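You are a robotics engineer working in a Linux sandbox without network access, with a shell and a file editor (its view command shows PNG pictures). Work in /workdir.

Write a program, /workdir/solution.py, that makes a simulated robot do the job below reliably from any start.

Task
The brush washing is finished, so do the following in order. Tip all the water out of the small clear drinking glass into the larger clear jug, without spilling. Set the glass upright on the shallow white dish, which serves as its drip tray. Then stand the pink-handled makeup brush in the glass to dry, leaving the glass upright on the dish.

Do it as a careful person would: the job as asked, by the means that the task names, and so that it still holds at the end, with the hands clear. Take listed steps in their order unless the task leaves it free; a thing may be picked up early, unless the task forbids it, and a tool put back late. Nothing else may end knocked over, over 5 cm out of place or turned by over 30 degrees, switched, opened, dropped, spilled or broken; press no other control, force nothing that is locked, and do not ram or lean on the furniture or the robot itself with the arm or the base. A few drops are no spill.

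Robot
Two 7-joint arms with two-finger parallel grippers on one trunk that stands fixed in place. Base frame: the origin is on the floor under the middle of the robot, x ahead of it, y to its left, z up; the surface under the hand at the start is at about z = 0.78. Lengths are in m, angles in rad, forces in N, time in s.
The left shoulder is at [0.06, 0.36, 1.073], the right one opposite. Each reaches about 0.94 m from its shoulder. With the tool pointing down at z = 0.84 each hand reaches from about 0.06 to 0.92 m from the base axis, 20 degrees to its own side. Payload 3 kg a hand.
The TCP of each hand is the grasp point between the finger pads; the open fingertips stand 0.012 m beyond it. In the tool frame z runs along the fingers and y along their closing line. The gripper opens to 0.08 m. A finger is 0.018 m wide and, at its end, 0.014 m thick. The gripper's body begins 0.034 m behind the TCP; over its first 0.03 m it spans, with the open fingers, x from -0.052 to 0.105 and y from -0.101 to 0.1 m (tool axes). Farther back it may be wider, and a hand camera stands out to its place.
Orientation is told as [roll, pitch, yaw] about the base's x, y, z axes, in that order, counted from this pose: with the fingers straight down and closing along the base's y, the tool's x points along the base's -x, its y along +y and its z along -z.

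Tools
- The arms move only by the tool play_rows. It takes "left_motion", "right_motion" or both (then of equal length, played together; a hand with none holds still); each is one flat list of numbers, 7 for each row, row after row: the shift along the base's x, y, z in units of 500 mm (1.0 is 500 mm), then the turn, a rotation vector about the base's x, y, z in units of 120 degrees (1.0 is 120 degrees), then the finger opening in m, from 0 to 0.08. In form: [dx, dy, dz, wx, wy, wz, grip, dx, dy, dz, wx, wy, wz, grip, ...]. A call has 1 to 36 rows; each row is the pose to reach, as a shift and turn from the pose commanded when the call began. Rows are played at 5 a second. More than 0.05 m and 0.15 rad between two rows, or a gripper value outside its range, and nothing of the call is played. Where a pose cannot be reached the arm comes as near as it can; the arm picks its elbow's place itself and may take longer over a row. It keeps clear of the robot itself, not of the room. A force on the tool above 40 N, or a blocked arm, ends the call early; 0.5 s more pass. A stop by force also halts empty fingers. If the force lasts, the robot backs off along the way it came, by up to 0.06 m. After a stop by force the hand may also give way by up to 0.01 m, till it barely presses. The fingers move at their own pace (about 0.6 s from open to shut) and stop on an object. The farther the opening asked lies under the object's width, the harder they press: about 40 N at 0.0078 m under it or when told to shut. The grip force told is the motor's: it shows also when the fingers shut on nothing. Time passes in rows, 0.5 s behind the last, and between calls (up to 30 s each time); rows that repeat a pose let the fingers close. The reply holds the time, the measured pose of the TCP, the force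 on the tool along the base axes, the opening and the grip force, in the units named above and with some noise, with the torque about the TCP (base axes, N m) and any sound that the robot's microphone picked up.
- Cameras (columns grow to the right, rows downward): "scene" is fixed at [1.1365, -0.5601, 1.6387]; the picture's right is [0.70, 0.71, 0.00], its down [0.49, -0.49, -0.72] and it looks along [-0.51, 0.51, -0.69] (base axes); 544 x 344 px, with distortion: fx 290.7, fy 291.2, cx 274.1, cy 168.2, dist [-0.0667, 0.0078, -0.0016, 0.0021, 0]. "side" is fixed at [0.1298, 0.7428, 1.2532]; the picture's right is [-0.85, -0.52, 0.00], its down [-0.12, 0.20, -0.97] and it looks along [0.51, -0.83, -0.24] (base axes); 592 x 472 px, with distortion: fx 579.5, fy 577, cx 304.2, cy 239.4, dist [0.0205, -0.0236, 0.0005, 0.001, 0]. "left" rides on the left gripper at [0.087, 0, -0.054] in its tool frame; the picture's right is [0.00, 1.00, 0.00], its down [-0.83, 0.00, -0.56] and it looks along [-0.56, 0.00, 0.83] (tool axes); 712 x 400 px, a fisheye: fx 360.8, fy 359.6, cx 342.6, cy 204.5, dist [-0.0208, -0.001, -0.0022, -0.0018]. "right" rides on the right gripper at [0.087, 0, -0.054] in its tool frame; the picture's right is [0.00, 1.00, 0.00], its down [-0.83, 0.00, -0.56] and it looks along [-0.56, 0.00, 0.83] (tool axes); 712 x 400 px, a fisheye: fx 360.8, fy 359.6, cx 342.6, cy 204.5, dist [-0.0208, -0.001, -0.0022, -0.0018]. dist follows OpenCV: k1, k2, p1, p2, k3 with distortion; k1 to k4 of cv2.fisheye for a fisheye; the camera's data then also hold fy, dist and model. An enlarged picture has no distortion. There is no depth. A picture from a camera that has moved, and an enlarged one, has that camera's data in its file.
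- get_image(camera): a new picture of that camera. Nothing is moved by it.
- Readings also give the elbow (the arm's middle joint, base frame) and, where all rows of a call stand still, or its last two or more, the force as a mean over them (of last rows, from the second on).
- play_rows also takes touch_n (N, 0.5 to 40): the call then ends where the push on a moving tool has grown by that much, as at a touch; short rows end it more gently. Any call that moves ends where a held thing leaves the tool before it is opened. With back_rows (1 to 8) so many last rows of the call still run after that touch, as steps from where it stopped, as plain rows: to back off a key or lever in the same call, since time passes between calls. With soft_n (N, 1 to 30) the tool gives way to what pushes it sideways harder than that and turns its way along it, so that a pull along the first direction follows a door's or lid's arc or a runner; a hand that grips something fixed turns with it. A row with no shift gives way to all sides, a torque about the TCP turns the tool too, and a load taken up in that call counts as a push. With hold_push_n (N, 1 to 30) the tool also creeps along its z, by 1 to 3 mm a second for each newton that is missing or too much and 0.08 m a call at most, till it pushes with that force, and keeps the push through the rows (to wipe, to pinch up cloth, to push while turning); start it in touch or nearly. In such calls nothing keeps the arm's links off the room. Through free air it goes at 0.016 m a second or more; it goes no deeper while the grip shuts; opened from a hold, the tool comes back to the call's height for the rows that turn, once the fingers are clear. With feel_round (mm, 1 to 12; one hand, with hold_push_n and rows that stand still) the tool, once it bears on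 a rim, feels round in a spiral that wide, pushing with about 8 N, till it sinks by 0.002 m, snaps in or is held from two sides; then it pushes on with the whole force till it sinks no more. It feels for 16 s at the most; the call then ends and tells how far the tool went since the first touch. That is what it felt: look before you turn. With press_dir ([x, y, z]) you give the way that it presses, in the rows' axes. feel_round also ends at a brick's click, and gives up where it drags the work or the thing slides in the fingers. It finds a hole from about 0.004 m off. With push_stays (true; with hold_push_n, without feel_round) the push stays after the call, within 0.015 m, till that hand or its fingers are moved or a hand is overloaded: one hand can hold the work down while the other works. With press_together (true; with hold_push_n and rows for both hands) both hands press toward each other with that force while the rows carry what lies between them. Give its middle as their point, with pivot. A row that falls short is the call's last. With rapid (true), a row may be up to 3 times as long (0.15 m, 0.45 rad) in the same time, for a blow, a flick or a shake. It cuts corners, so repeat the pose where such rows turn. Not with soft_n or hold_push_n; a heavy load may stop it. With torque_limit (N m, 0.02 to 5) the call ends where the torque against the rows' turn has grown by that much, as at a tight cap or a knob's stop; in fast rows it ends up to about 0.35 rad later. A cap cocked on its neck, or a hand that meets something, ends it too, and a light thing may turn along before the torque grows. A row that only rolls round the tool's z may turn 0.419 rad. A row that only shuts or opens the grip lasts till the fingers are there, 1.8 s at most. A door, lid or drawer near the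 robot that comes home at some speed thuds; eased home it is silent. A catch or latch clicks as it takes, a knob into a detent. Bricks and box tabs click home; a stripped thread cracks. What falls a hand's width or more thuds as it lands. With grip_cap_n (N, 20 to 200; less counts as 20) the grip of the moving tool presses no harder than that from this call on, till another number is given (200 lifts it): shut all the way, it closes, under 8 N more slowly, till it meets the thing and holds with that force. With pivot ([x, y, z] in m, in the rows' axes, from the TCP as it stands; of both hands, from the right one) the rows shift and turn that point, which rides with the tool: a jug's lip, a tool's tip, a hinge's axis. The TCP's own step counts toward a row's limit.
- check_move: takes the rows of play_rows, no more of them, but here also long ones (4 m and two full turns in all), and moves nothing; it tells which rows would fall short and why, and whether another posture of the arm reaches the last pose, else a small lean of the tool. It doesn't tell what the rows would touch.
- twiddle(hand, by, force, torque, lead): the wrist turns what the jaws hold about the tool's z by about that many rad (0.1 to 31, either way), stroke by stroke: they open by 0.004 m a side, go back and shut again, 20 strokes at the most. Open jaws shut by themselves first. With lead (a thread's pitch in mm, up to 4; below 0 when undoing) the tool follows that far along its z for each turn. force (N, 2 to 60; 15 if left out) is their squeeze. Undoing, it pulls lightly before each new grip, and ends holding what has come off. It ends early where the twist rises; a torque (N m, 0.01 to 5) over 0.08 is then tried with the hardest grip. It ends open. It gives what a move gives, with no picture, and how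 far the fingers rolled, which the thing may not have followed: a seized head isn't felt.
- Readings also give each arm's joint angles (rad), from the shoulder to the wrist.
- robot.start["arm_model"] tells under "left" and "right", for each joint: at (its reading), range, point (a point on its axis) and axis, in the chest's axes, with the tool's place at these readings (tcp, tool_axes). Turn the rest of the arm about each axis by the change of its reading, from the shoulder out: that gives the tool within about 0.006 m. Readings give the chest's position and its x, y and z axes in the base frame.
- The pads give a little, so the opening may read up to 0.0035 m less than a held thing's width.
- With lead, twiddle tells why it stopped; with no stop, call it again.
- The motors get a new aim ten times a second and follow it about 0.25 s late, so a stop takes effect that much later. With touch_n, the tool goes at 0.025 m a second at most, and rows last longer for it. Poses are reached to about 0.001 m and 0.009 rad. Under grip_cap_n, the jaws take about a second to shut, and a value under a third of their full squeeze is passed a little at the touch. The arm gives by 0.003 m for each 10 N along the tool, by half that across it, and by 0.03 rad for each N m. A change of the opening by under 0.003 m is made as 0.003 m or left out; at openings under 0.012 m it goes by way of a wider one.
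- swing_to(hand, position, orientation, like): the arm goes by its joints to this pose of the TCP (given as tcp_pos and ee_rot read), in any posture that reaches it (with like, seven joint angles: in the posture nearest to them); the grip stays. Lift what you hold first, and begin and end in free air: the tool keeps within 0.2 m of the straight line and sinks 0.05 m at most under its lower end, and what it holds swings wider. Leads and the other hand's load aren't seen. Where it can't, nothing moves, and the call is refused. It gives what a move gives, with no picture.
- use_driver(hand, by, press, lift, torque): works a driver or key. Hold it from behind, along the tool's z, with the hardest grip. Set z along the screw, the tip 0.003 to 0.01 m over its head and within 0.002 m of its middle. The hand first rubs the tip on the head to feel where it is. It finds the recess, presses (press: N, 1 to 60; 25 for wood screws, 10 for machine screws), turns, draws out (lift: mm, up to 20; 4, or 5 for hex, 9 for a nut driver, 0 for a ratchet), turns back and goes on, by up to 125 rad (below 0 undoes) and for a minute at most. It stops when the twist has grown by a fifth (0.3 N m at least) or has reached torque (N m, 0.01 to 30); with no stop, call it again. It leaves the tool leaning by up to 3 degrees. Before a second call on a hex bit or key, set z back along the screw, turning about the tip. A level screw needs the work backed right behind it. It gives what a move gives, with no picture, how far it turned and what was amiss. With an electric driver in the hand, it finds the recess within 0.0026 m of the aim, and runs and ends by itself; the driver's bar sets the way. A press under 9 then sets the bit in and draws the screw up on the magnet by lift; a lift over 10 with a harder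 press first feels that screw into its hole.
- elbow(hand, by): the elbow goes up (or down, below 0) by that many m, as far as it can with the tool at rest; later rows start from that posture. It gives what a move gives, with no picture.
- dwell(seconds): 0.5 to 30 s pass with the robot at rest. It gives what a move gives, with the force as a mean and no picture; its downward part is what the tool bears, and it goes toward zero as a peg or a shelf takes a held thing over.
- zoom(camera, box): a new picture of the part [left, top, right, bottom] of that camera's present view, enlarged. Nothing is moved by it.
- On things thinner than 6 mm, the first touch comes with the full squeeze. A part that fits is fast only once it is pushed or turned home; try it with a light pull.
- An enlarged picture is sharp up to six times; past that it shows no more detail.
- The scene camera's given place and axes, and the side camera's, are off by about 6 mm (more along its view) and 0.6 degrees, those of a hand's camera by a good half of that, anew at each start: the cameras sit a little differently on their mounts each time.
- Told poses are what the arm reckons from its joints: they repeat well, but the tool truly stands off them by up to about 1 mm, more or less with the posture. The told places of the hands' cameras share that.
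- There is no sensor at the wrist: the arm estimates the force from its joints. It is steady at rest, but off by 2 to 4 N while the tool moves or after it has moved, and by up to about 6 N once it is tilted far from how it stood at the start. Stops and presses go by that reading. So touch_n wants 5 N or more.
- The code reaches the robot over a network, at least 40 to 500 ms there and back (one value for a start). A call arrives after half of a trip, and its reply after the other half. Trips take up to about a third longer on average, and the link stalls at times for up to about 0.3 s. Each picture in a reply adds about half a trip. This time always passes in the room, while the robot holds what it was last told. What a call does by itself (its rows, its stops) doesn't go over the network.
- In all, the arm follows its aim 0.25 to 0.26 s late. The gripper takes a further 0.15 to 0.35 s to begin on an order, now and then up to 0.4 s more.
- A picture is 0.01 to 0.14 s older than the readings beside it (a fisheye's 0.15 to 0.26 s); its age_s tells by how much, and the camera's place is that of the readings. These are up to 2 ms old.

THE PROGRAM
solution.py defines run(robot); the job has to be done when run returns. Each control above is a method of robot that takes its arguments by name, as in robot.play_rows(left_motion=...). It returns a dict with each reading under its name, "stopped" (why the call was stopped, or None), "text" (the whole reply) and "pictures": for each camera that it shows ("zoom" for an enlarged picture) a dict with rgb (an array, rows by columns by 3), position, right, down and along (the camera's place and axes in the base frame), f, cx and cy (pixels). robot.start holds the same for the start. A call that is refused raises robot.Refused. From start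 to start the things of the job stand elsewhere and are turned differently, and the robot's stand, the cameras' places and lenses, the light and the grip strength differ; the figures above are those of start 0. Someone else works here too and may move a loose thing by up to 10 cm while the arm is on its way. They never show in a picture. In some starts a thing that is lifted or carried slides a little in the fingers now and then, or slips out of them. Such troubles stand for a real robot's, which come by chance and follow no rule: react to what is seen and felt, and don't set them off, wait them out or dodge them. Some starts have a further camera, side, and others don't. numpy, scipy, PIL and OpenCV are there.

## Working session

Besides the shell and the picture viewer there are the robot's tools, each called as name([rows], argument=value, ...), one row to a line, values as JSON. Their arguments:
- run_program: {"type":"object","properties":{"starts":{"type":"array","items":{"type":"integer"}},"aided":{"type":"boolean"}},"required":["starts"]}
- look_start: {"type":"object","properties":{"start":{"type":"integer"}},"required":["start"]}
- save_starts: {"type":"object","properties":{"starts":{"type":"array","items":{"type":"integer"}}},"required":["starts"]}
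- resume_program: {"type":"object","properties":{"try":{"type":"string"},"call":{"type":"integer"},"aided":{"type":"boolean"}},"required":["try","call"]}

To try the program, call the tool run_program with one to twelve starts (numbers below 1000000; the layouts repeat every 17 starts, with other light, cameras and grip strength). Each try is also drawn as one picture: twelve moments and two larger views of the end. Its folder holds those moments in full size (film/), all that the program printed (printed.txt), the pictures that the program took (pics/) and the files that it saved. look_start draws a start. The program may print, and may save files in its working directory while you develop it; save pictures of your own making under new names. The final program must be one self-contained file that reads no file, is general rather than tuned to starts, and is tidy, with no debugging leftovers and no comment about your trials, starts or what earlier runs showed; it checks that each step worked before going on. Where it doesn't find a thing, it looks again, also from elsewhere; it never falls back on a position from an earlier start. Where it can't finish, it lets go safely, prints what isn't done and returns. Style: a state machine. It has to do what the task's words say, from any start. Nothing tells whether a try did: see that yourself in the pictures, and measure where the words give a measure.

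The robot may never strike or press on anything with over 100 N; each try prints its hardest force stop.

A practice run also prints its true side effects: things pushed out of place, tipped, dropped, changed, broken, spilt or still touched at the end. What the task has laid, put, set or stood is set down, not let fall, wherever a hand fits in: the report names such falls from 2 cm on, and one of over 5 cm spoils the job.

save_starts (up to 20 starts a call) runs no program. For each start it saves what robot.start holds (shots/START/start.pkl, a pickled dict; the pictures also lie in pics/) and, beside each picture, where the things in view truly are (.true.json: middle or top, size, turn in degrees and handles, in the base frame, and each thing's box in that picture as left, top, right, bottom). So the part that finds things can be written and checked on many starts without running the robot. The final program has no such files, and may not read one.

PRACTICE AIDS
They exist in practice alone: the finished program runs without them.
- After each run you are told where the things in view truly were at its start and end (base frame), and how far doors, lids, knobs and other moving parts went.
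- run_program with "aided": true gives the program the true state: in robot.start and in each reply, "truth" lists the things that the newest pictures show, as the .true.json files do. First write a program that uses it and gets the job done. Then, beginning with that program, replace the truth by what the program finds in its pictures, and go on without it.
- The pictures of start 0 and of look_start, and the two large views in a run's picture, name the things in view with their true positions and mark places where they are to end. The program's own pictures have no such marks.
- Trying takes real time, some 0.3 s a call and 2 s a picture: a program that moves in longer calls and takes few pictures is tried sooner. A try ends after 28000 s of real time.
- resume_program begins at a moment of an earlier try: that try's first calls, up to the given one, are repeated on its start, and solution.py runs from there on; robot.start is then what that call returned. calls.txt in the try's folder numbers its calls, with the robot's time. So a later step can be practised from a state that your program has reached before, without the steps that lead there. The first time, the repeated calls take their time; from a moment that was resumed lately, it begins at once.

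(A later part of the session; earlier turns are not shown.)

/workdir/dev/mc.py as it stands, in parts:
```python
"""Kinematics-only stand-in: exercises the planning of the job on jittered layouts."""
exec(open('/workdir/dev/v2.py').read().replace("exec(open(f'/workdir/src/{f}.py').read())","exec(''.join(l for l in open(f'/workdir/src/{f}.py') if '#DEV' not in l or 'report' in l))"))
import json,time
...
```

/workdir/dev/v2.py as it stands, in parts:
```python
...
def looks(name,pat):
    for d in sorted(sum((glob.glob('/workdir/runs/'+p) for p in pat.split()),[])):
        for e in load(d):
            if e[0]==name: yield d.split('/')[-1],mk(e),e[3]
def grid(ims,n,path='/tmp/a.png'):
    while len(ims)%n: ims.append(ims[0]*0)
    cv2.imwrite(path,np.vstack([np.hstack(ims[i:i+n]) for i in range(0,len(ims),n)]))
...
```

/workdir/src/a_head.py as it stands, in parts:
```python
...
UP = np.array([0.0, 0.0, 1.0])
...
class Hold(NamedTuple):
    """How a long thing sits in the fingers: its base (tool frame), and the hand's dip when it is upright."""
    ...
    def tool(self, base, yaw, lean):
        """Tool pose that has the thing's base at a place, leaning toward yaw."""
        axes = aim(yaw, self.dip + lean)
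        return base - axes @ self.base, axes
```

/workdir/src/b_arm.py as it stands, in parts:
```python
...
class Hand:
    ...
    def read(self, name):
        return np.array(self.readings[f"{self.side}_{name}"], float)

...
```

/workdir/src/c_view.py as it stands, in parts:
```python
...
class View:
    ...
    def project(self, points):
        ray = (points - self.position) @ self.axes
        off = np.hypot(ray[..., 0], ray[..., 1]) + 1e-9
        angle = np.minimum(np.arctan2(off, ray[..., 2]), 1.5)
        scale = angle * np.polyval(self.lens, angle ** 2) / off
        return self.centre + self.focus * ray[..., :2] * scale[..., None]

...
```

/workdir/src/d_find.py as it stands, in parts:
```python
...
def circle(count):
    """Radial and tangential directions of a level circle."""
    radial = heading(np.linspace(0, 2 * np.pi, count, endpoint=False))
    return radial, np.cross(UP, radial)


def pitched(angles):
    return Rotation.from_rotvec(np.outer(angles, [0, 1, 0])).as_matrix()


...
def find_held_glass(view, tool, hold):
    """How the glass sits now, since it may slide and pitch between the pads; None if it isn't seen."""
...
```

```bash
cd /workdir; cat src/e_job.py
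```

```text
# ---------------------------------------------------------------------------------------------
# What is known of the table
# ---------------------------------------------------------------------------------------------

THINGS = ("jug", "dish", "glass", "brush")
MOVED = 0.02  # a thing that is seen so far from its place calls for a new plan


class Scene:
    """Where the things stand. A thing has no place while it is held or has yet to be found."""

    def __init__(self):
        self.places = {}
        self.brush_way = self.handle = None
        self.clutter = np.zeros((0, 2))
        self.poured = self.glass_set = self.brush_stood = False

    def outline(self, name):
        return {"jug": JUG, "dish": DISH, "glass": EMPTY_GLASS if self.poured else FULL_GLASS}[name]

    def find(self, view, name, around, reach):
        if name == "brush":
            return find_lying_brush(view, around, reach)
        floor = DISH_FLOOR if name == "glass" and self.glass_set else 0
        return self.outline(name).find(view, at(around, TABLE + floor), reach)

    def note(self, name, sighting):
        if name == "jug" and (name not in self.places or apart(sighting.place, self.places[name]) > MOVED):
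            self.handle = None
        if name == "brush":
            self.brush_way = sighting.way
        self.places[name] = sighting.place

    def strike(self, view, name):
        if name in self.places and name != "brush":
            self.outline(name).strike(view, self.places[name])

    def confirm(self, view, *names, least=0.6):
        """Take the places of the named things anew from the picture; they have to be about where they were.

        The jug, being in the way of the arms, is followed as well whenever it shows clearly.
        """
        for name in THINGS:
            if name in names or name == "jug":
                known = self.places[name]
                sighting = self.find(view, name, known, 0.13)
                if sighting.clarity > 1 and apart(sighting.place, known) > MOVED:
                    self.note(name, sighting)
                    raise Setback(f"the {name} is not where it was seen")
                if name in names:
                    if apart(sighting.place, known) > MOVED:
                        sighting = self.find(view, name, known, 0.01)
                    if sighting.clarity < least or apart(sighting.place, known) > MOVED:
                        del self.places[name]
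                        raise Setback(f"the {name} is not to be seen")
                    self.note(name, sighting)
            self.strike(view, name)

    def note_clutter(self, views):
        """Note where other things stand; the things of the job aren't among them."""
        spots = find_clutter(views, min(place[0] for place in self.places.values()))
        own = [(self.places[name], 0.075) for name in ("jug", "dish", "glass")]
        own += [(self.places["brush"] + along * self.brush_way, 0.04) for along in np.linspace(-0.04, 0.11, 6)]
        self.clutter = spots[[all(apart(spot, place) > radius for place, radius in own) for spot in spots]]

    def posts(self, but=None):
        """Upright cylinders (x, y, radius, top) that the arms keep clear of."""
        posts = []
        if "glass" in self.places and but != "glass":
            height = BRUSH_LENGTH if self.brush_stood else GLASS_HEIGHT
            posts.append((*self.places["glass"][:2], GLASS_RIM, self.places["glass"][2] + height))
        if "jug" in self.places:
            top = TABLE + JUG_HEIGHT
            if self.handle is None:
                posts.append((*self.places["jug"][:2], JUG_HANDLE + 0.008, top))
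            else:
                posts += [(*self.places["jug"][:2], JUG_RIM + 0.015, top), (*self.handle[:2], 0.02, top)]
        return posts

    def clutter_near(self, poses):
        """Posts for the other things round the lowest of the poses, if the hand comes down among them."""
        lowest = min((pose[0] for pose in poses), key=lambda position: position[2])
        near = np.linalg.norm(self.clutter - lowest[:2], axis=1) < 0.28
        return [(*spot, 0.01, TABLE + 0.08) for spot in self.clutter[near]] if lowest[2] < TABLE + 0.2 else []


# ---------------------------------------------------------------------------------------------
# The job
# ---------------------------------------------------------------------------------------------

SURVEY_HEIGHT, FREE_HEIGHT = TABLE + 0.44, TABLE + 0.245
SURVEY_STATIONS = [(0.5, 0.24), (0.5, -0.24), (0.33, 0.24), (0.33, -0.24), (0.55, -0.02), (0.6, 0.4), (0.6, -0.4)]
GRIP_HEIGHT = 0.055
GLASS_HOLD = Hold(np.array([0.0055, 0, -GRIP_HEIGHT]) @ aim(0.0, rad(4.5)), rad(4.5), GLASS_HEIGHT, GLASS_RIM)
BRUSH_GRIP, BRUSH_OPENING = 0.114, 0.048  # the grip is on the ferrule, so far from the handle's tip
CAMERA_PLACE, CAMERA_SLANT = np.array([0.087, 0.0, -0.054]), rad(34)  # in the tool frame
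TILT_READY, TILT_DRAINED = rad(40), rad(112)
MOST_SETBACKS = 4  # in any one state


class State(Enum):
    SURVEY = auto()
    TAKE_GLASS = auto()
    POUR = auto()
    SET_GLASS = auto()
    TAKE_BRUSH = auto()
    STAND_BRUSH = auto()
    CHECK = auto()
    LAY_BRUSH_BACK = auto()
    RECOVER = auto()
    GIVE_UP = auto()
    END = auto()


def lookout(place, yaw):
    """Pose from which a hand that will come toward yaw sees the place from above."""
    return at(place, TABLE + 0.26) - 0.1 * heading(yaw), aim(yaw, rad(35))


def viewing(point, yaw, dip, distance):
    """Pose, with the fingers aimed so, that has the point in the middle of the hand's picture."""
    axes = aim(yaw, dip)
    return point - distance * aim(yaw, dip + CAMERA_SLANT)[:, 2] - axes @ CAMERA_PLACE, axes


class Job:
    """The state machine. Each state is a method that checks its own work and returns the next state."""

    def __init__(self, robot):
        self.scene = Scene()
        self.places = self.scene.places
        readings = dict(robot.start)
        self.left, self.right = (Hand(robot, side, readings, self.scene) for side in ("left", "right"))
        self.left.other, self.right.other = self.right, self.left
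        self.glass_hand, self.brush_hand = self.left, self.right
        self.setbacks = Counter()

    def run(self):
        state = State.SURVEY
        while state is not State.END:
            try:
                state = getattr(self, state.name.lower())()
            except Setback as setback:
                print(f"{state.name}: {setback}")
                self.setbacks[state] += 1
                state = State.RECOVER if self.setbacks[state] < MOST_SETBACKS else State.GIVE_UP

    def missing(self):
        settled = {"glass": self.glass_hand.hold, "brush": self.brush_hand.hold or self.scene.brush_stood}
        return [name for name in THINGS if name not in self.places and not settled.get(name)]

    def next_step(self):
        if self.brush_hand.hold and not self.scene.glass_set:
            return State.LAY_BRUSH_BACK
        if self.missing():
            return State.SURVEY
        if self.glass_hand.hold:
            return State.SET_GLASS if self.scene.poured else State.POUR
        if self.scene.brush_stood:
            return State.CHECK
        if not self.scene.glass_set:
            return State.TAKE_GLASS
        return State.STAND_BRUSH if self.brush_hand.hold else State.TAKE_BRUSH

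    def watch(self, hand, point, slope, distance):
        """Take the hand to where its camera looks down on the point from that arm's own side."""
        options = []
        for aside in rad(np.arange(-40, 41, 10)):
            yaw = aside - hand.sign * rad(80)
            for turned, dip in ((yaw, slope), (yaw + np.pi, np.pi - slope)):
                options.append((yaw, abs(aside), [viewing(point, turned, dip - CAMERA_SLANT, distance)]))
        hand.go_to(options)

    def watch_dish(self):
        self.watch(self.brush_hand, self.places["dish"], rad(54), 0.445)

    def watch_glass(self):
        self.watch(self.glass_hand, self.places["glass"] + 0.11 * UP, rad(38), 0.42)

    def confirm_glass_on_dish(self, view, within, least=0.6):
        self.scene.confirm(view, "dish", "glass", least=least)
        if apart(self.places["glass"], self.places["dish"]) > within:
            self.scene.glass_set = False
            raise Setback("the glass does not stand in the middle of the dish")

    def survey(self):
        """Look down from one station after another, till all that is missing has been seen clearly."""
        best = {name: Sighting() for name in self.missing()}
        first_survey = len(best) == len(THINGS)
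        views = []
        for station in SURVEY_STATIONS:
            hand = self.left if station[1] > 0 else self.right
            if hand.hold:
                continue
            hand.go_to([(None, 0, [(at(station, SURVEY_HEIGHT), aim(np.pi, rad(80)))])])
            views.append(hand.look())
            for name in THINGS:
                if name in best:
                    sighting = self.scene.find(views[-1], name, np.add(station, (0.14, 0)), 0.38)
                    if sighting.clarity > max(best[name].clarity, 0.8):
                        best[name] = sighting
                        self.scene.note(name, sighting)
                self.scene.strike(views[-1], name)
            if len(views) >= 2 and not self.setbacks[State.SURVEY] and min(s.clarity for s in best.values()) > 1:
                break
        if self.missing():
            raise Setback(f"not found: {', '.join(self.missing())}")
        if "jug" in best:
            self.scene.handle = find_handle(views, self.places["jug"])
        if first_survey:
            self.scene.note_clutter(views[:2])
            if self.places["glass"][1] < self.places["brush"][1]:
                self.glass_hand, self.brush_hand = self.right, self.left
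        return self.next_step()

    def take_glass(self):
        """Take the glass from the side, looking at it again and again on the way."""
        hand = self.glass_hand
        self.watch_dish()

        def way(yaw):
            grip = GLASS_HOLD.tool(self.places["glass"], yaw, 0)
            above, ready = lookout(self.places["glass"], yaw), backed(grip, 0.065)
            return [above, *blend(above, ready, [0.5]), ready, grip]

        # The grip has to leave the wrist a way to pour, too.
        options = [(yaw, 0.5 * abs(yaw + hand.sign * rad(40)) + 0.1 * abs(turn),
                    [*way(yaw), raised(way(yaw)[3], 0.19), *self.pouring_way(GLASS_HOLD, yaw + turn)])
                   for yaw in hand.sign * rad(np.arange(-110, 41, 10)) for turn in rad([-90, -65, -30, 0, 30, 65, 90])]
        yaw = hand.go_to(options, "glass")
        for stage in (1, 2):
            self.scene.confirm(hand.look(), "glass")
            hand.glide(way(yaw)[stage])
        foot, grip = self.places["glass"], way(yaw)[3]
        self.scene.confirm(hand.look(), "glass")
        # From so low, the picture tells only how far to the side the glass is.
        across = grip[1][:, 1]
        grip = grip[0] + across * ((self.places["glass"] - foot) @ across), grip[1]
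        self.places["glass"] = foot

        short = hand.feel(grip, 0.005, 7)
        seen = find_held_glass(hand.look(), hand.pose, GLASS_HOLD)
        if short > 0.004 or seen is None or np.linalg.norm(seen.top - GLASS_HOLD.top) > 0.012:
            hand.let_go(OPEN)
            raise Setback("the glass is not between the fingers")
        hand.take(GLASS_HOLD, 45, (0.066, 0.078))
        del self.places["glass"]
        hand.rise(FREE_HEIGHT)
        return self.next_step()

    def pouring(self, hold, yaw, tilt):
        """Tool pose that has the glass tilted with its lip over the jug, just clear of the jug's rim."""
        height = TABLE + JUG_HEIGHT + max(0.016 + GLASS_HEIGHT * np.cos(tilt), 0.022)
        lip = at(self.places["jug"], height) - 0.01 * heading(yaw)
        return hold.tool(lip - aim(yaw, tilt) @ [GLASS_HEIGHT, 0, GLASS_RIM], yaw, tilt)

    def pouring_way(self, hold, yaw):
        ready, *tilted = (self.pouring(hold, yaw, tilt) for tilt in (TILT_READY, rad(75), TILT_DRAINED))
        beside = at(self.places["jug"], TABLE + 0.24) - 0.16 * heading(yaw), aim(yaw, rad(35))
        return [beside, raised(ready, 0.025), ready, *tilted]

    def tilt_to(self, yaw, tilt, pace):
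        hand = self.glass_hand
        now = dip_of(hand.pose[1]) - hand.hold.dip
        tilts = np.linspace(now, tilt, 2 + int(abs(tilt - now) / pace))[1:]
        hand.play([self.pouring(hand.hold, yaw, between) for between in tilts])
        hand.expect(self.pouring(hand.hold, yaw, tilt))

    def check_hold_on_glass(self, view):
        hand = self.glass_hand
        hand.hold = find_held_glass(view, hand.pose, hand.hold) or hand.hold

    def pour(self):
        """Tip the glass slowly past level over the jug, and see that the water has left it."""
        hand = self.glass_hand
        now = bearing(hand.pose[1][:, 2])
        options = [(now + turn, 0.1 * abs(turn), [hand.pose, *self.pouring_way(hand.hold, now + turn)])
                   for turn in rad(np.arange(-130, 131, 5))]
        yaw, _ = hand.plan(options, from_here=True)
        hand.glide(self.pouring_way(hand.hold, yaw)[0], GENTLE)
        self.scene.confirm(hand.look(), "jug")
        hand.glide(self.pouring_way(hand.hold, yaw)[1], GENTLE)
        ready, view = hand.pose, hand.look()
        self.check_hold_on_glass(view)
        self.scene.confirm(view, "jug")
        tint = water_tint(view, ready, hand.hold)
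        hand.glide(self.pouring(hand.hold, yaw, TILT_READY), GENTLE)
        try:
            self.tilt_to(yaw, rad(58), rad(2)); self.scene.find(hand.look(), "jug", self.places["jug"], 0.13)  #DEV
            self.tilt_to(yaw, TILT_DRAINED, rad(2))
            hand.call("dwell", seconds=2)
        finally:
            self.tilt_to(yaw, TILT_READY, rad(4))
        hand.glide(ready)
        view = hand.look()
        self.check_hold_on_glass(view)
        if water_tint(view, hand.pose, hand.hold) > max(tint - 0.02, 0.02):
            raise Setback("the glass does not look empty")
        self.scene.poured = True
        hand.glide(raised(ready, 0.05))
        return State.SET_GLASS

    def set_glass(self):
        """Set the glass down in the middle of the dish, while the other hand's camera watches."""
        hand, watcher = self.glass_hand, self.brush_hand
        self.watch_dish()
        self.scene.confirm(watcher.look(), "dish")

        def way(yaw):
            lean = max(rad(3) - hand.hold.dip, 0)
            position, axes = hand.hold.tool(self.places["dish"] + DISH_FLOOR * UP, yaw, lean)
            down = at(position, max(position[2], TABLE + GRIP_HEIGHT + 0.003)), axes
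            away = backed(down, 0.065)
            return [lookout(self.places["dish"], yaw), raised(down, 0.04), down, away, raised(away, 0.17)]

        yaws = hand.sign * rad(np.arange(-110, 61, 10))
        yaw = hand.go_to([(yaw, 0.1 * abs(yaw + hand.sign * rad(10)), way(yaw)) for yaw in yaws])
        view = hand.look()
        self.check_hold_on_glass(view)
        self.scene.confirm(view, "dish")
        hand.glide(way(yaw)[1])
        self.check_hold_on_glass(hand.look())
        self.scene.find(watcher.look(), 'dish', self.places['dish'], 0.13)  #DEV
        hand.lower(way(yaw)[2], 0.006, 10)
        hand.look()  #DEV
        hand.let_go(OPEN)
        self.places["glass"] = self.places["dish"] + DISH_FLOOR * UP
        self.scene.glass_set = True
        hand.look()  #DEV
        hand.rise(FREE_HEIGHT)
        self.confirm_glass_on_dish(watcher.look(), 0.014)
        return self.next_step()

    def take_brush(self):
        """Take the brush by its ferrule from above, with the hand's camera over the bristles."""
        hand = self.brush_hand
        self.watch_glass()

        def way(dip):
            middle, along = self.places["brush"], self.scene.brush_way
            yaw, sight = bearing(along), middle + 0.02 * along
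            height = TABLE + 0.002 + 0.012 * np.sin(dip) + 0.009 * abs(np.cos(dip))
            grip = at(middle + (BRUSH_GRIP - BRUSH_HANDLE / 2) * along, max(height, TABLE + 0.015)), aim(yaw, dip)
            return [viewing(sight, yaw, dip, 0.28), viewing(sight, yaw, dip, 0.165), raised(grip, 0.035), grip]

        dips = rad([100, 90, 80, 70, 60, 50])
        dip = hand.go_to([(dip, dips[0] - dip, way(dip)) for dip in dips])
        for stage in (1, 2):
            self.scene.confirm(hand.look(), "brush", least=1)
            hand.opening = BRUSH_OPENING
            hand.glide(way(dip)[stage])
        grip = way(dip)[3]
        hand.feel(grip, 0.004, 7)
        tip = self.places["brush"] - BRUSH_HANDLE / 2 * self.scene.brush_way
        hold = Hold.of(hand.pose, tip, self.scene.brush_way, BRUSH_LENGTH, 0.02)
        hand.take(hold._replace(base=hold.base * [1, 0, 1]), 40, (0.012, 0.026))
        del self.places["brush"]
        hand.rise(FREE_HEIGHT)
        return State.STAND_BRUSH

    def stand_brush(self):
        """Lower the handle into the glass and let the brush lean on the rim, away from the hand."""
        hand, watcher = self.brush_hand, self.glass_hand
        self.watch_glass()
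        self.confirm_glass_on_dish(watcher.look(), 0.02)

        def way(yaw):
            glass, lean = self.places["glass"], np.clip(rad(22) - hand.hold.dip, rad(12), rad(25))
            short = min(GLASS_HEIGHT / 2 * np.tan(lean) + 0.004, 0.02)
            position, axes = hand.hold.tool(glass + GLASS_FLOOR * UP - short * heading(yaw), yaw, lean)
            down = at(position, max(position[2], glass[2] + GLASS_HEIGHT + 0.022)), axes
            away = backed(down, 0.065)
            return [raised(away, 0.17), raised(down, 0.115), down, away, raised(away, 0.12)]

        outward = bearing(self.places["glass"] - hand.arm.shoulder)
        turns = rad(np.arange(-80, 81, 10))
        yaw = hand.go_to([(outward + turn, 0.2 * abs(turn), way(outward + turn)) for turn in turns], "glass")
        for stage in (1, 2):
            view = watcher.look()
            hand.hold = find_held_brush(view, hand.pose, hand.hold) or hand.hold
            self.confirm_glass_on_dish(view, 0.02)
            hand.glide(way(yaw)[1])
        hand.lower(way(yaw)[2], 0.003, 5)
        hand.let_go(BRUSH_OPENING)
        self.scene.brush_stood = True
        hand.glide(raised(hand.pose, 0.12))
        return State.CHECK

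    def check(self):
        """See with both cameras that the brush stands in the glass and the glass on the dish."""
        views = [self.glass_hand.look(), self.brush_hand.look()]
        if not brush_stands(views, self.places["glass"]):
            self.scene.brush_stood = False
            raise Setback("the brush does not stand in the glass")
        self.confirm_glass_on_dish(views[0], 0.02, least=0.4)
        print("Done: the water is in the jug, the glass on the dish and the brush in the glass.")
        return State.END

    def put_back(self, hand):
        """Set what the hand holds down where it was taken."""
        way = [raised(hand.taken_at, 0.19), hand.taken_at]
        if hand is self.brush_hand or self.scene.poured:
            hand.go_to([(None, 0, way)])
        hand.glide(way[0], GENTLE)
        hand.lower(way[1], 0.006, 7)
        hand.let_go(OPEN if hand is self.glass_hand else BRUSH_OPENING)
        hand.rise(FREE_HEIGHT)

    def lay_brush_back(self):
        self.put_back(self.brush_hand)
        return self.next_step()

    def regain(self, hand):
        """Find out whether the hand still has its load, and take it up into free air."""
        if hand.hold:
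            hand.fingers(0)
            if not hand.grips:
                print(f"The {hand.side} hand has lost its load.")
                hand.hold = None
        hand.rise(FREE_HEIGHT)
        if not hand.hold and hand.opening != OPEN:
            hand.fingers(OPEN)

    def recover(self):
        self.regain(self.left)
        self.regain(self.right)
        return self.next_step()

    def give_up(self):
        for hand in (self.left, self.right):
            try:
                self.regain(hand)
                if hand.hold:
                    self.put_back(hand)
            except Setback as setback:
                print(f"The {hand.side} hand stays where it is: {setback}")
        steps = {"emptying the glass into the jug": self.scene.poured,
                 "setting the glass on the dish": self.scene.glass_set,
                 "standing the brush in the glass": self.scene.brush_stood}
        print("Not done:", "; ".join([step for step, done in steps.items() if not done] or ["the last check"]))
        return State.END


def run(robot):
    Job(robot).run()
```

```bash
cd /workdir; cat dev/hooks.py; cat dev/stats.py; cat dev/v2.py; ls runs | tail -30; ls runs/014_start3 runs/014_start3/pics
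```

```text
import pickle, sys, time, traceback
np.set_printoptions(precision=4, suppress=True, linewidth=220)
_LOG, _TXT = [], []
def _say(*a): _TXT.append(' '.join(str(x) for x in a))
def _where():
    f = sys._getframe(2)
    while f and f.f_code.co_name not in [s.name.lower() for s in State]: f = f.f_back
    return f.f_code.co_name if f else '?'
_count = Counter(); _JOB = []
def _wrap(owner, name, after):
    old = owner[name] if isinstance(owner, dict) else getattr(owner, name)
    def new(*a, **k):
        r = old(*a, **k); after(r, *a, **k); return r
    if isinstance(owner, dict): owner[name] = new
    else: setattr(owner, name, new)
def _truth(rd):
    T = {}
    for t in rd.get('truth') or []:
        if t['name'] in ('rinse glass', 'water jug', 'trinket dish'): T[t['name']] = dict(t)
        if t['name'] == 'makeup brush': T.setdefault('brushes', []).append(dict(t))
    return T
_T = {}
def _look(v, h):
    st = _where(); _count[st, h.side] += 1; name = f"{st}_{h.side[0].upper()}{_count[st, h.side]}"
    _T.update(_truth(h.readings)); sc = h.scene
    _LOG.append((name, h.side, h.readings['pictures'][h.side], dict(T=dict(_T), pose=h.pose, other=h.other.pose, shift=np.median(h.mount_errors, 0), places=dict(sc.places), hold=h.hold and tuple(h.hold), ohold=h.other.hold and tuple(h.other.hold))))
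    _say('LOOK', name, 't', h.readings['time'], h.pose[0], 'w', h.read('grip_width'), 'F', h.read('ft_force'), 'q', h.read('joint angles'))
_wrap(Hand, 'look', _look)
def _err(name, place):
    t = _T.get({'jug': 'water jug', 'glass': 'rinse glass', 'dish': 'trinket dish'}.get(name))
    if not t: return ''
    c = np.array(t['centre']) - (.0135 * heading(rad(t['yaw'])) if name == 'jug' else 0)
    return f"err {((place - c)[:2] * 1e3).round(1)}"
_wrap(Scene, 'find', lambda r, s, v, name, around, reach: _say('   find', name, reach, f'{r.clarity:.2f}', r.place, '' if r.way is None else np.degrees(bearing(r.way)).round(1), f'd {apart(r.place, around) * 1e3:.1f}' if reach < .3 else '', _err(name, r.place)))
_wrap(Planner, 'choose', lambda r, s, *a: _say('   plan', r and r[0] is not None and np.degrees(r[0]).round(), r and r[1], np.array(getattr(s, 'report', 0)), len(s.clutter)))
def _hold(r, v, tool, h):
    e = ''
    if r and r.radius > .03 and 'rinse glass' in _T:
        t = _T['rinse glass']; e = f"err {((tool[0] + tool[1] @ (r.base + .0477 * r.up) - t['centre']) @ tool[1] * 1e3).round(1)} tilt {np.degrees(dip_of(tool[1]) - r.dip):.1f} true {t['tilt']}"
    _say('   held', r and ((r.base - h.base) * 1e3).round(1), r and ((r.top - h.top) * 1e3).round(1), r and np.degrees([r.dip - h.dip, r.dip]).round(1), e)
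_wrap(globals(), 'find_held_glass', _hold); _wrap(globals(), 'find_held_brush', _hold)
for _n in ('water_tint', 'brush_stands', 'find_handle'): _wrap(globals(), _n, lambda r, *a, _n=_n: _say('  ', _n, r))
_wrap(Hand, 'feel', lambda r, h, *a: _say('   feel left', round(r, 4), 'F', h.read('ft_force'), (h.readings['stopped'] or '')[:100]))
_wrap(Hand, 'fingers', lambda r, h, *a, **k: _say('   fingers', h.read('grip_width'), h.read('grip_force')))
_print = print
def print(*a): _print(*a); _say('PRINT', *a)
def run(robot):
    try: Job(robot).run()
    except Exception: _say(traceback.format_exc()); raise
    finally:
        pickle.dump(_LOG, open('log.pkl', 'wb')); open('dbg.txt', 'w').write('\n'.join(_TXT) + '\n')
import sys,glob,re,collections,numpy as np
S=collections.OrderedDict(); 
for d in sorted(sum((glob.glob('/workdir/runs/'+p) for p in sys.argv[1:]),[])):
    look=''; s=d.split('start')[1]
    for l in open(d+'/dbg.txt'):
        w=l.split()
        if not w: continue
        if w[0]=='LOOK': look=w[1]
        elif w[0]=='find' and not look.startswith('survey'):
            if w[1]=='jug' and not look.startswith('pour'): key=('other','jug','far' if float(re.search(r' d ([\d.]+)',l)[1])>20 else 'near')
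            else: key=(look,w[1],w[2])
            e=re.search(r'err \[(.*)\]',l); S.setdefault(key,[]).append((float(w[3]),float(re.search(r' d ([\d.]+)',l)[1]),np.hypot(*map(float,e[1].split())) if e else -1,s))
        elif w[0]=='water_tint': S.setdefault((look,'tint',''),[]).append((float(w[1]),0,0,s))
        elif w[0]=='held':
            if w[1]=='None': print('held None',s,look); continue
            v=[list(map(float,x.split())) for x in re.findall(r'\[(.*?)\]',l)]; t=re.search(r'tilt (\S+) true (\S+)',l)
            S.setdefault((look,'held',''),[]).append((abs(float(t[1]))-float(t[2]) if t else v[2][0],np.linalg.norm(v[1] if t else v[0]),np.linalg.norm(v[3]) if t else -1,s))
        elif w[0]=='feel': S.setdefault((look,'feel',''),[]).append((float(w[2])*1e3,0,0,s))
for k,v in S.items():
    a=np.array([x[:3] for x in v]); i=a[:,0].argmin(); j=a[:,1].argmax()
    print(f"{' '.join(k):30} n{len(v):3} val {a[i,0]:.2f}({v[i][3]}) / {a[:,0].mean():.2f} / {a[:,0].max():.2f}  d {a[:,1].mean():.1f}/{a[j,1]:.1f}({v[j][3]})  err {a[:,2].mean():.1f}/{a[:,2].max():.1f}")
import pickle,glob,os,sys,numpy as np
np.set_printoptions(precision=4,suppress=True,linewidth=200)
for f in ('a_head','c_view','d_find','b_arm','e_job'): exec(open(f'/workdir/src/{f}.py').read())
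def load(d): return pickle.load(open(d+'/log.pkl','rb'))
def mk(e): return View(e[2],e[3]['pose'][1]@e[3]['shift'])
def looks(name,pat):
    for d in sorted(sum((glob.glob('/workdir/runs/'+p) for p in pat.split()),[])):
        for e in load(d):
            if e[0]==name: yield d.split('/')[-1],mk(e),e[3]
def grid(ims,n,path='/tmp/a.png'):
    while len(ims)%n: ims.append(ims[0]*0)
    cv2.imwrite(path,np.vstack([np.hstack(ims[i:i+n]) for i in range(0,len(ims),n)]))
def arms(s):
    st=pickle.load(open(f'/workdir/shots/{s}/start.pkl','rb'))
    return [Arm(st['arm_model'][k],np.array(st['chest position']),np.array(st['chest axes'])) for k in ('left','right')]
007_start7
007_start8
007_start9
008_start5
009_start5
010_start5
011_start5
012_start10
012_start11
012_start12
012_start13
012_start14
012_start15
012_start16
012_start18
012_start19
012_start20
012_start23
012_start24
013_start0
013_start1
014_start14
014_start2
014_start3
014_start4
014_start6
014_start7
014_start9
015_start6
016_start6
runs/014_start3:
calls.txt
dbg.txt
film
film.png
log.pkl
pics
printed.txt
solution.py

runs/014_start3/pics:
000_left.json
000_left.png
000_right.json
000_right.png
000_scene.json
000_scene.png
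000_side.json
000_side.png
002_left.json
002_left.png
005_right.json
005_right.png
011_left.json
011_left.png
014_left.json
014_left.png
016_left.json
016_left.png
019_left.json
019_left.png
024_left.json
024_left.png
026_left.json
026_left.png
030_left.json
030_left.png
037_left.json
037_left.png
040_right.json
040_right.png
044_left.json
044_left.png
047_left.json
047_left.png
048_right.json
048_right.png
052_left.json
052_left.png
055_left.json
055_left.png
058_right.json
058_right.png
064_right.json
064_right.png
067_right.json
067_right.png
074_left.json
074_left.png
078_left.json
078_left.png
080_left.json
080_left.png
089_left.json
089_left.png
090_right.json
090_right.png
```

```bash
cd /workdir; export OMP_NUM_THREADS=1 OPENBLAS_NUM_THREADS=1; grep -v '^   plan' runs/014_start3/dbg.txt | cut -c1-200 | sed -n 1,80p
cat > /tmp/h.py <<'E'
exec(open('/workdir/dev/v2.py').read())
ims=[]
for d,v,i in looks('pour_L2','013_* 014_*'):
    h=Hold(*i['hold']); tool=i['pose']
    r=find_held_glass(v,tool,h)
    im=v.rgb[...,::-1].astype(np.uint8).copy()
    for hh,c in ((h,(0,255,0)),(r,(0,0,255))):
        if hh is None: continue
        ax=pitched(np.pi/2+hh.dip)[0]
        for rr,z in ((.0364,.095),(.0305,.006)):
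            p=hh.base+(rr*circle(40)[0]+z*UP)@ax.T
            for u in v.project(tool[0]+p@tool[1].T): cv2.circle(im,tuple(int(x) for x in u),1,c,-1)
    cv2.putText(im,d,(10,20),0,.6,(0,255,255),2); ims.append(im)
grid(ims,2)
E
python /tmp/h.py
```

```text
LOOK survey_L1 t 1.3 [0.5    0.2404 1.2197] w 0.0801 F [ 0.3  0.  -0.2] q [ 0.223 -0.218  0.021  1.901  0.044  1.625  0.244]
   find jug 0.38 1.37 [0.6411 0.0816 0.78  ]   err [ 0.2 -4.2]
   find dish 0.38 1.33 [ 0.5904 -0.1143  0.78  ]   err [-1.6 -4.3]
   find glass 0.38 1.06 [0.6481 0.281  0.78  ]   err [-2.9 -3. ]
   find brush 0.38 0.40 [0.8833 0.1105 0.79  ] -90.0  
LOOK survey_R1 t 5.3 [ 0.4996 -0.2401  1.2197] w 0.0801 F [0.7 1.1 1. ] q [ 0.213 -0.216  0.03   1.899  0.051  1.628  0.236]
   find jug 0.38 1.47 [0.6395 0.0881 0.78  ]   err [-1.4  2.3]
   find dish 0.38 1.52 [ 0.5902 -0.1075  0.78  ]   err [-1.8  2.5]
   find glass 0.38 0.65 [ 0.5672 -0.1271  0.78  ]   err [ -83.8 -411.1]
   find brush 0.38 1.74 [ 0.5833 -0.362   0.79  ] 15.9  
   find_handle [0.5667 0.1492 0.78  ]
LOOK take_glass_L1 t 15.6 [0.5712 0.3454 1.0397] w 0.0801 F [ 0.3 -2.  -0.5] q [-0.077 -0.206  0.021  2.543  1.581  0.599  1.072]
   find jug 0.13 1.38 [0.6461 0.0824 0.78  ]  d 8.7 err [ 5.2 -3.4]
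   find glass 0.13 1.20 [0.6532 0.2853 0.78  ]  d 6.7 err [2.2 1.3]
LOOK take_glass_L2 t 17.6 [0.5887 0.3404 0.9406] w 0.0801 F [ 0.9 -0.8  0.9] q [-0.11   0.112 -0.044  2.513  2.047  0.932  0.482]
   find jug 0.13 1.22 [0.6443 0.0831 0.78  ]  d 6.9 err [ 3.4 -2.6]
   find glass 0.13 1.25 [0.6525 0.2841 0.78  ]  d 1.4 err [1.5 0.1]
LOOK take_glass_L3 t 19.8 [0.5981 0.3292 0.8398] w 0.0801 F [ 0.8 -3.2  0.5] q [-0.187  0.532 -0.038  2.419  2.206  1.393  0.169]
   find jug 0.13 0.94 [0.6451 0.0833 0.78  ]  d 7.5 err [ 4.3 -2.5]
   find glass 0.13 1.10 [0.652  0.2837 0.78  ]  d 0.7 err [ 1.  -0.3]
   feel left 0.0006 F [-0.5 -2.5 -0.6] 
LOOK take_glass_L4 t 24.2 [0.648  0.2866 0.8352] w 0.0801 F [-0.5 -2.5 -0.6] q [-0.124  0.602  0.024  2.276  2.306  1.302  0.19 ]
   held [-2.7 -0.2  1.3] [-2.9 -0.2 -0.4] [1.1 5.6] err [-2.8 -0.3  2. ] tilt -1.1 true 0
   fingers 0.0735 45.0
LOOK pour_L1 t 34.7 [0.7201 0.2267 1.0199] w 0.0738 F [-0.8 -0.2 -1.7] q [-0.044  0.777  0.012  1.161  0.785  1.77   0.948]
   find jug 0.13 1.31 [0.6425 0.0823 0.78  ]  d 6.6 err [ 1.7 -3.5]
LOOK pour_L2 t 37.1 [0.6776 0.1421 1.0371] w 0.0738 F [ 0.6  0.7 -2. ] q [0.126 0.539 0.012 1.461 0.712 1.524 1.   ]
   held [-6.1  3.  13. ] [-8.  3. -0.] [ 7.9 12.4] err [30.7  2.3  2.1] tilt 32.1 true 44
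   find jug 0.13 1.06 [0.6413 0.0832 0.78  ]  d 1.5 err [ 0.4 -2.6]
   water_tint 0.080120749771595
LOOK pour_L3 t 41.4 [0.6742 0.1357 1.0158] w 0.0738 F [-0.5  0.4 -1.7] q [ 0.323  0.421 -0.066  1.634  0.377  1.203  1.152]
   find jug 0.13 1.09 [0.6441 0.0836 0.78  ]  d 2.8 err [ 3.2 -2.2]
LOOK pour_L4 t 55.6 [0.6774 0.1424 1.0364] w 0.0738 F [-0.3 -1.1 -1.6] q [0.117 0.539 0.023 1.466 0.709 1.518 0.997]
   held [-30.7  -3.  -12.9] [-28.4  -3.    8. ] [-12.7  -0.2] err [ 1.2 -0.5 -0.7] tilt 44.8 true 44
   water_tint 0.006324476096779108
LOOK set_glass_R1 t 58.0 [ 0.5604 -0.2777  1.0891] w 0.0801 F [ 0.4  0.1 -1. ] q [ 0.178 -0.14  -0.024  2.185  0.033  1.086 -1.264]
   find jug 0.13 1.19 [0.6388 0.0849 0.78  ]  d 3.1 err [-2.1 -0.9]
   find dish 0.13 1.57 [ 0.591 -0.11   0.78 ]  d 2.6 err [-1. -0.]
LOOK set_glass_L1 t 64.6 [ 0.4927 -0.093   1.0403] w 0.0738 F [ 1.9 -0.8 -2.2] q [ 0.503  0.113  0.374  2.183 -1.573  0.588 -1.154]
   held [-1.  -0.4  7.9] [-1.2 -0.4  1.5] [3.9 3.6] err [-0.9 -0.4  0.2] tilt 31.1 true 29
   find jug 0.13 1.37 [0.6426 0.0877 0.78  ]  d 4.8 err [1.8 1.9]
   find dish 0.13 0.99 [ 0.5931 -0.1081  0.78  ]  d 2.9 err [1.1 1.9]
LOOK set_glass_L2 t 67.0 [ 0.5802 -0.1063  0.9208] w 0.0738 F [-0.6 -2.1 -1.5] q [ 0.62   0.585  0.278  2.023 -2.395  1.176 -0.485]
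   held [1.  0.6 3.1] [ 0.6  0.6 -0.8] [2.4 6. ] err [-0.9 -0.4  1. ] tilt -2.2 true 2
LOOK set_glass_R2 t 67.0 [ 0.5603 -0.2777  1.0891] w 0.0801 F [-1.1  0.5 -1.2] q [ 0.178 -0.14  -0.024  2.185  0.031  1.086 -1.262]
   find dish 0.13 1.15 [ 0.5909 -0.1104  0.78  ]  d 3.2 err [-1.1 -0.4]
   feel left 0.005 F [ 0.9 -3.3  0.8] stopped in row 14 (left hand): the force on the tool changed by as much as was asked; the commanded 
LOOK set_glass_L3 t 72.3 [ 0.5819 -0.1059  0.8799] w 0.0738 F [ 0.9 -3.3  0.8] q [ 0.628  0.67   0.265  1.984 -2.405  1.183 -0.466]
   fingers 0.0801 0.2
LOOK set_glass_L4 t 75.5 [ 0.5186 -0.0942  0.8867] w 0.0801 F [ 1.6 -2.6 -0.9] q [ 0.67   0.562  0.304  2.166 -2.334  1.265 -0.426]
LOOK set_glass_R3 t 77.8 [ 0.5604 -0.2777  1.0891] w 0.0801 F [-0.2 -0.5  1.5] q [ 0.178 -0.14  -0.024  2.185  0.033  1.086 -1.262]
   find jug 0.13 1.09 [0.6391 0.0856 0.78  ]  d 3.3 err [-1.7 -0.2]
   find dish 0.13 1.26 [ 0.5896 -0.1091  0.78  ]  d 3.6 err [-1.4 -1.1]
   find glass 0.13 1.14 [ 0.5902 -0.1088  0.788 ]  d 3.0 err [-1.8 -0.8]
LOOK take_brush_R1 t 87.9 [ 0.6388 -0.3458  0.9787] w 0.0801 F [-1.6  1.5  0.7] q [-0.81   0.199  0.834  2.201 -0.161  0.642 -3.293]
   find jug 0.13 0.32 [ 0.5513 -0.027   0.78  ]  d 142.3 err [ -89.6 -112.8]
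   find brush 0.13 1.78 [ 0.5828 -0.3632  0.79  ] 17.0 d 1.3 
LOOK take_brush_R2 t 90.4 [ 0.6201 -0.3525  0.8731] w 0.0479 F [-0.1  1.5  1.1] q [-0.604  0.494  0.66   2.032 -0.442  0.93  -3.115]
   find jug 0.13 0.00 [0.6413 0.0832 0.78  ]  d 0.0 err [ 0.4 -2.6]
   find brush 0.13 1.59 [ 0.581  -0.3635  0.79  ] 17.3 d 1.8 
   feel left 0.0004 F [-1.1 -1.   0.7] 
   fingers 0.0182 35.2
LOOK stand_brush_L1 t 100.5 [0.5501 0.119  1.1324] w 0.0801 F [-0.3 -0.2 -0.5] q [ 0.415 -0.133 -0.03   2.117  0.311  1.009 -1.161]
   find jug 0.13 1.11 [0.6408 0.0841 0.78  ]  d 1.1 err [-0.1 -1.7]
   find dish 0.13 1.22 [ 0.5883 -0.1064  0.78  ]  d 3.0 err [-2.7  1.6]
   find glass 0.13 0.72 [ 0.5893 -0.1045  0.788 ]  d 4.3 err [-2.7  3.5]
LOOK stand_brush_L2 t 106.2 [0.5499 0.1195 1.1321] w 0.0801 F [ 1.  -0.6 -0.8] q [ 0.414 -0.134 -0.03   2.119  0.311  1.009 -1.161]
   held [ 6.6  0.  -4.5] [ 7.7  0.  -0.4] [-1.4 13.7] 
   find jug 0.13 1.10 [0.6409 0.0839 0.78  ]  d 0.9 err [ 0.  -1.8]
   find dish 0.13 1.22 [ 0.5883 -0.1064  0.78  ]  d 0.0 err [-2.7  1.6]
   find glass 0.13 0.87 [ 0.5892 -0.1064  0.788 ]  d 1.8 err [-2.8  1.6]
LOOK stand_brush_L3 t 108.3 [0.5498 0.1196 1.1322] w 0.0801 F [-0.4 -0.4 -0.7] q [ 0.414 -0.134 -0.03   2.119  0.311  1.007 -1.161]
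   held [-1.   0.   0.8] [-1.8  0.  -2.4] [ 1.1 14.8] 
   find jug 0.13 1.07 [0.6409 0.084  0.78  ]  d 0.9 err [ 0.  -1.8]
   find dish 0.13 1.21 [ 0.588  -0.1067  0.78  ]  d 0.4 err [-3.   1.3]
   find glass 0.13 0.89 [ 0.5891 -0.1053  0.788 ]  d 1.1 err [-2.9  2.7]
   feel left 0.0004 F [-0.2  5.5 -1.2] 
   fingers 0.0483 0.0
LOOK check_L1 t 119.0 [0.5498 0.1194 1.1322] w 0.0801 F [ 0.4 -1.3  0.1] q [ 0.415 -0.134 -0.03   2.119  0.311  1.009 -1.161]
LOOK check_R1 t 119.0 [ 0.5411 -0.1098  1.052 ] w 0.0483 F [-0.2  3.8 -3. ] q [ 0.396 -0.15   0.084  2.452 -2.143  0.401 -0.77 ]
```

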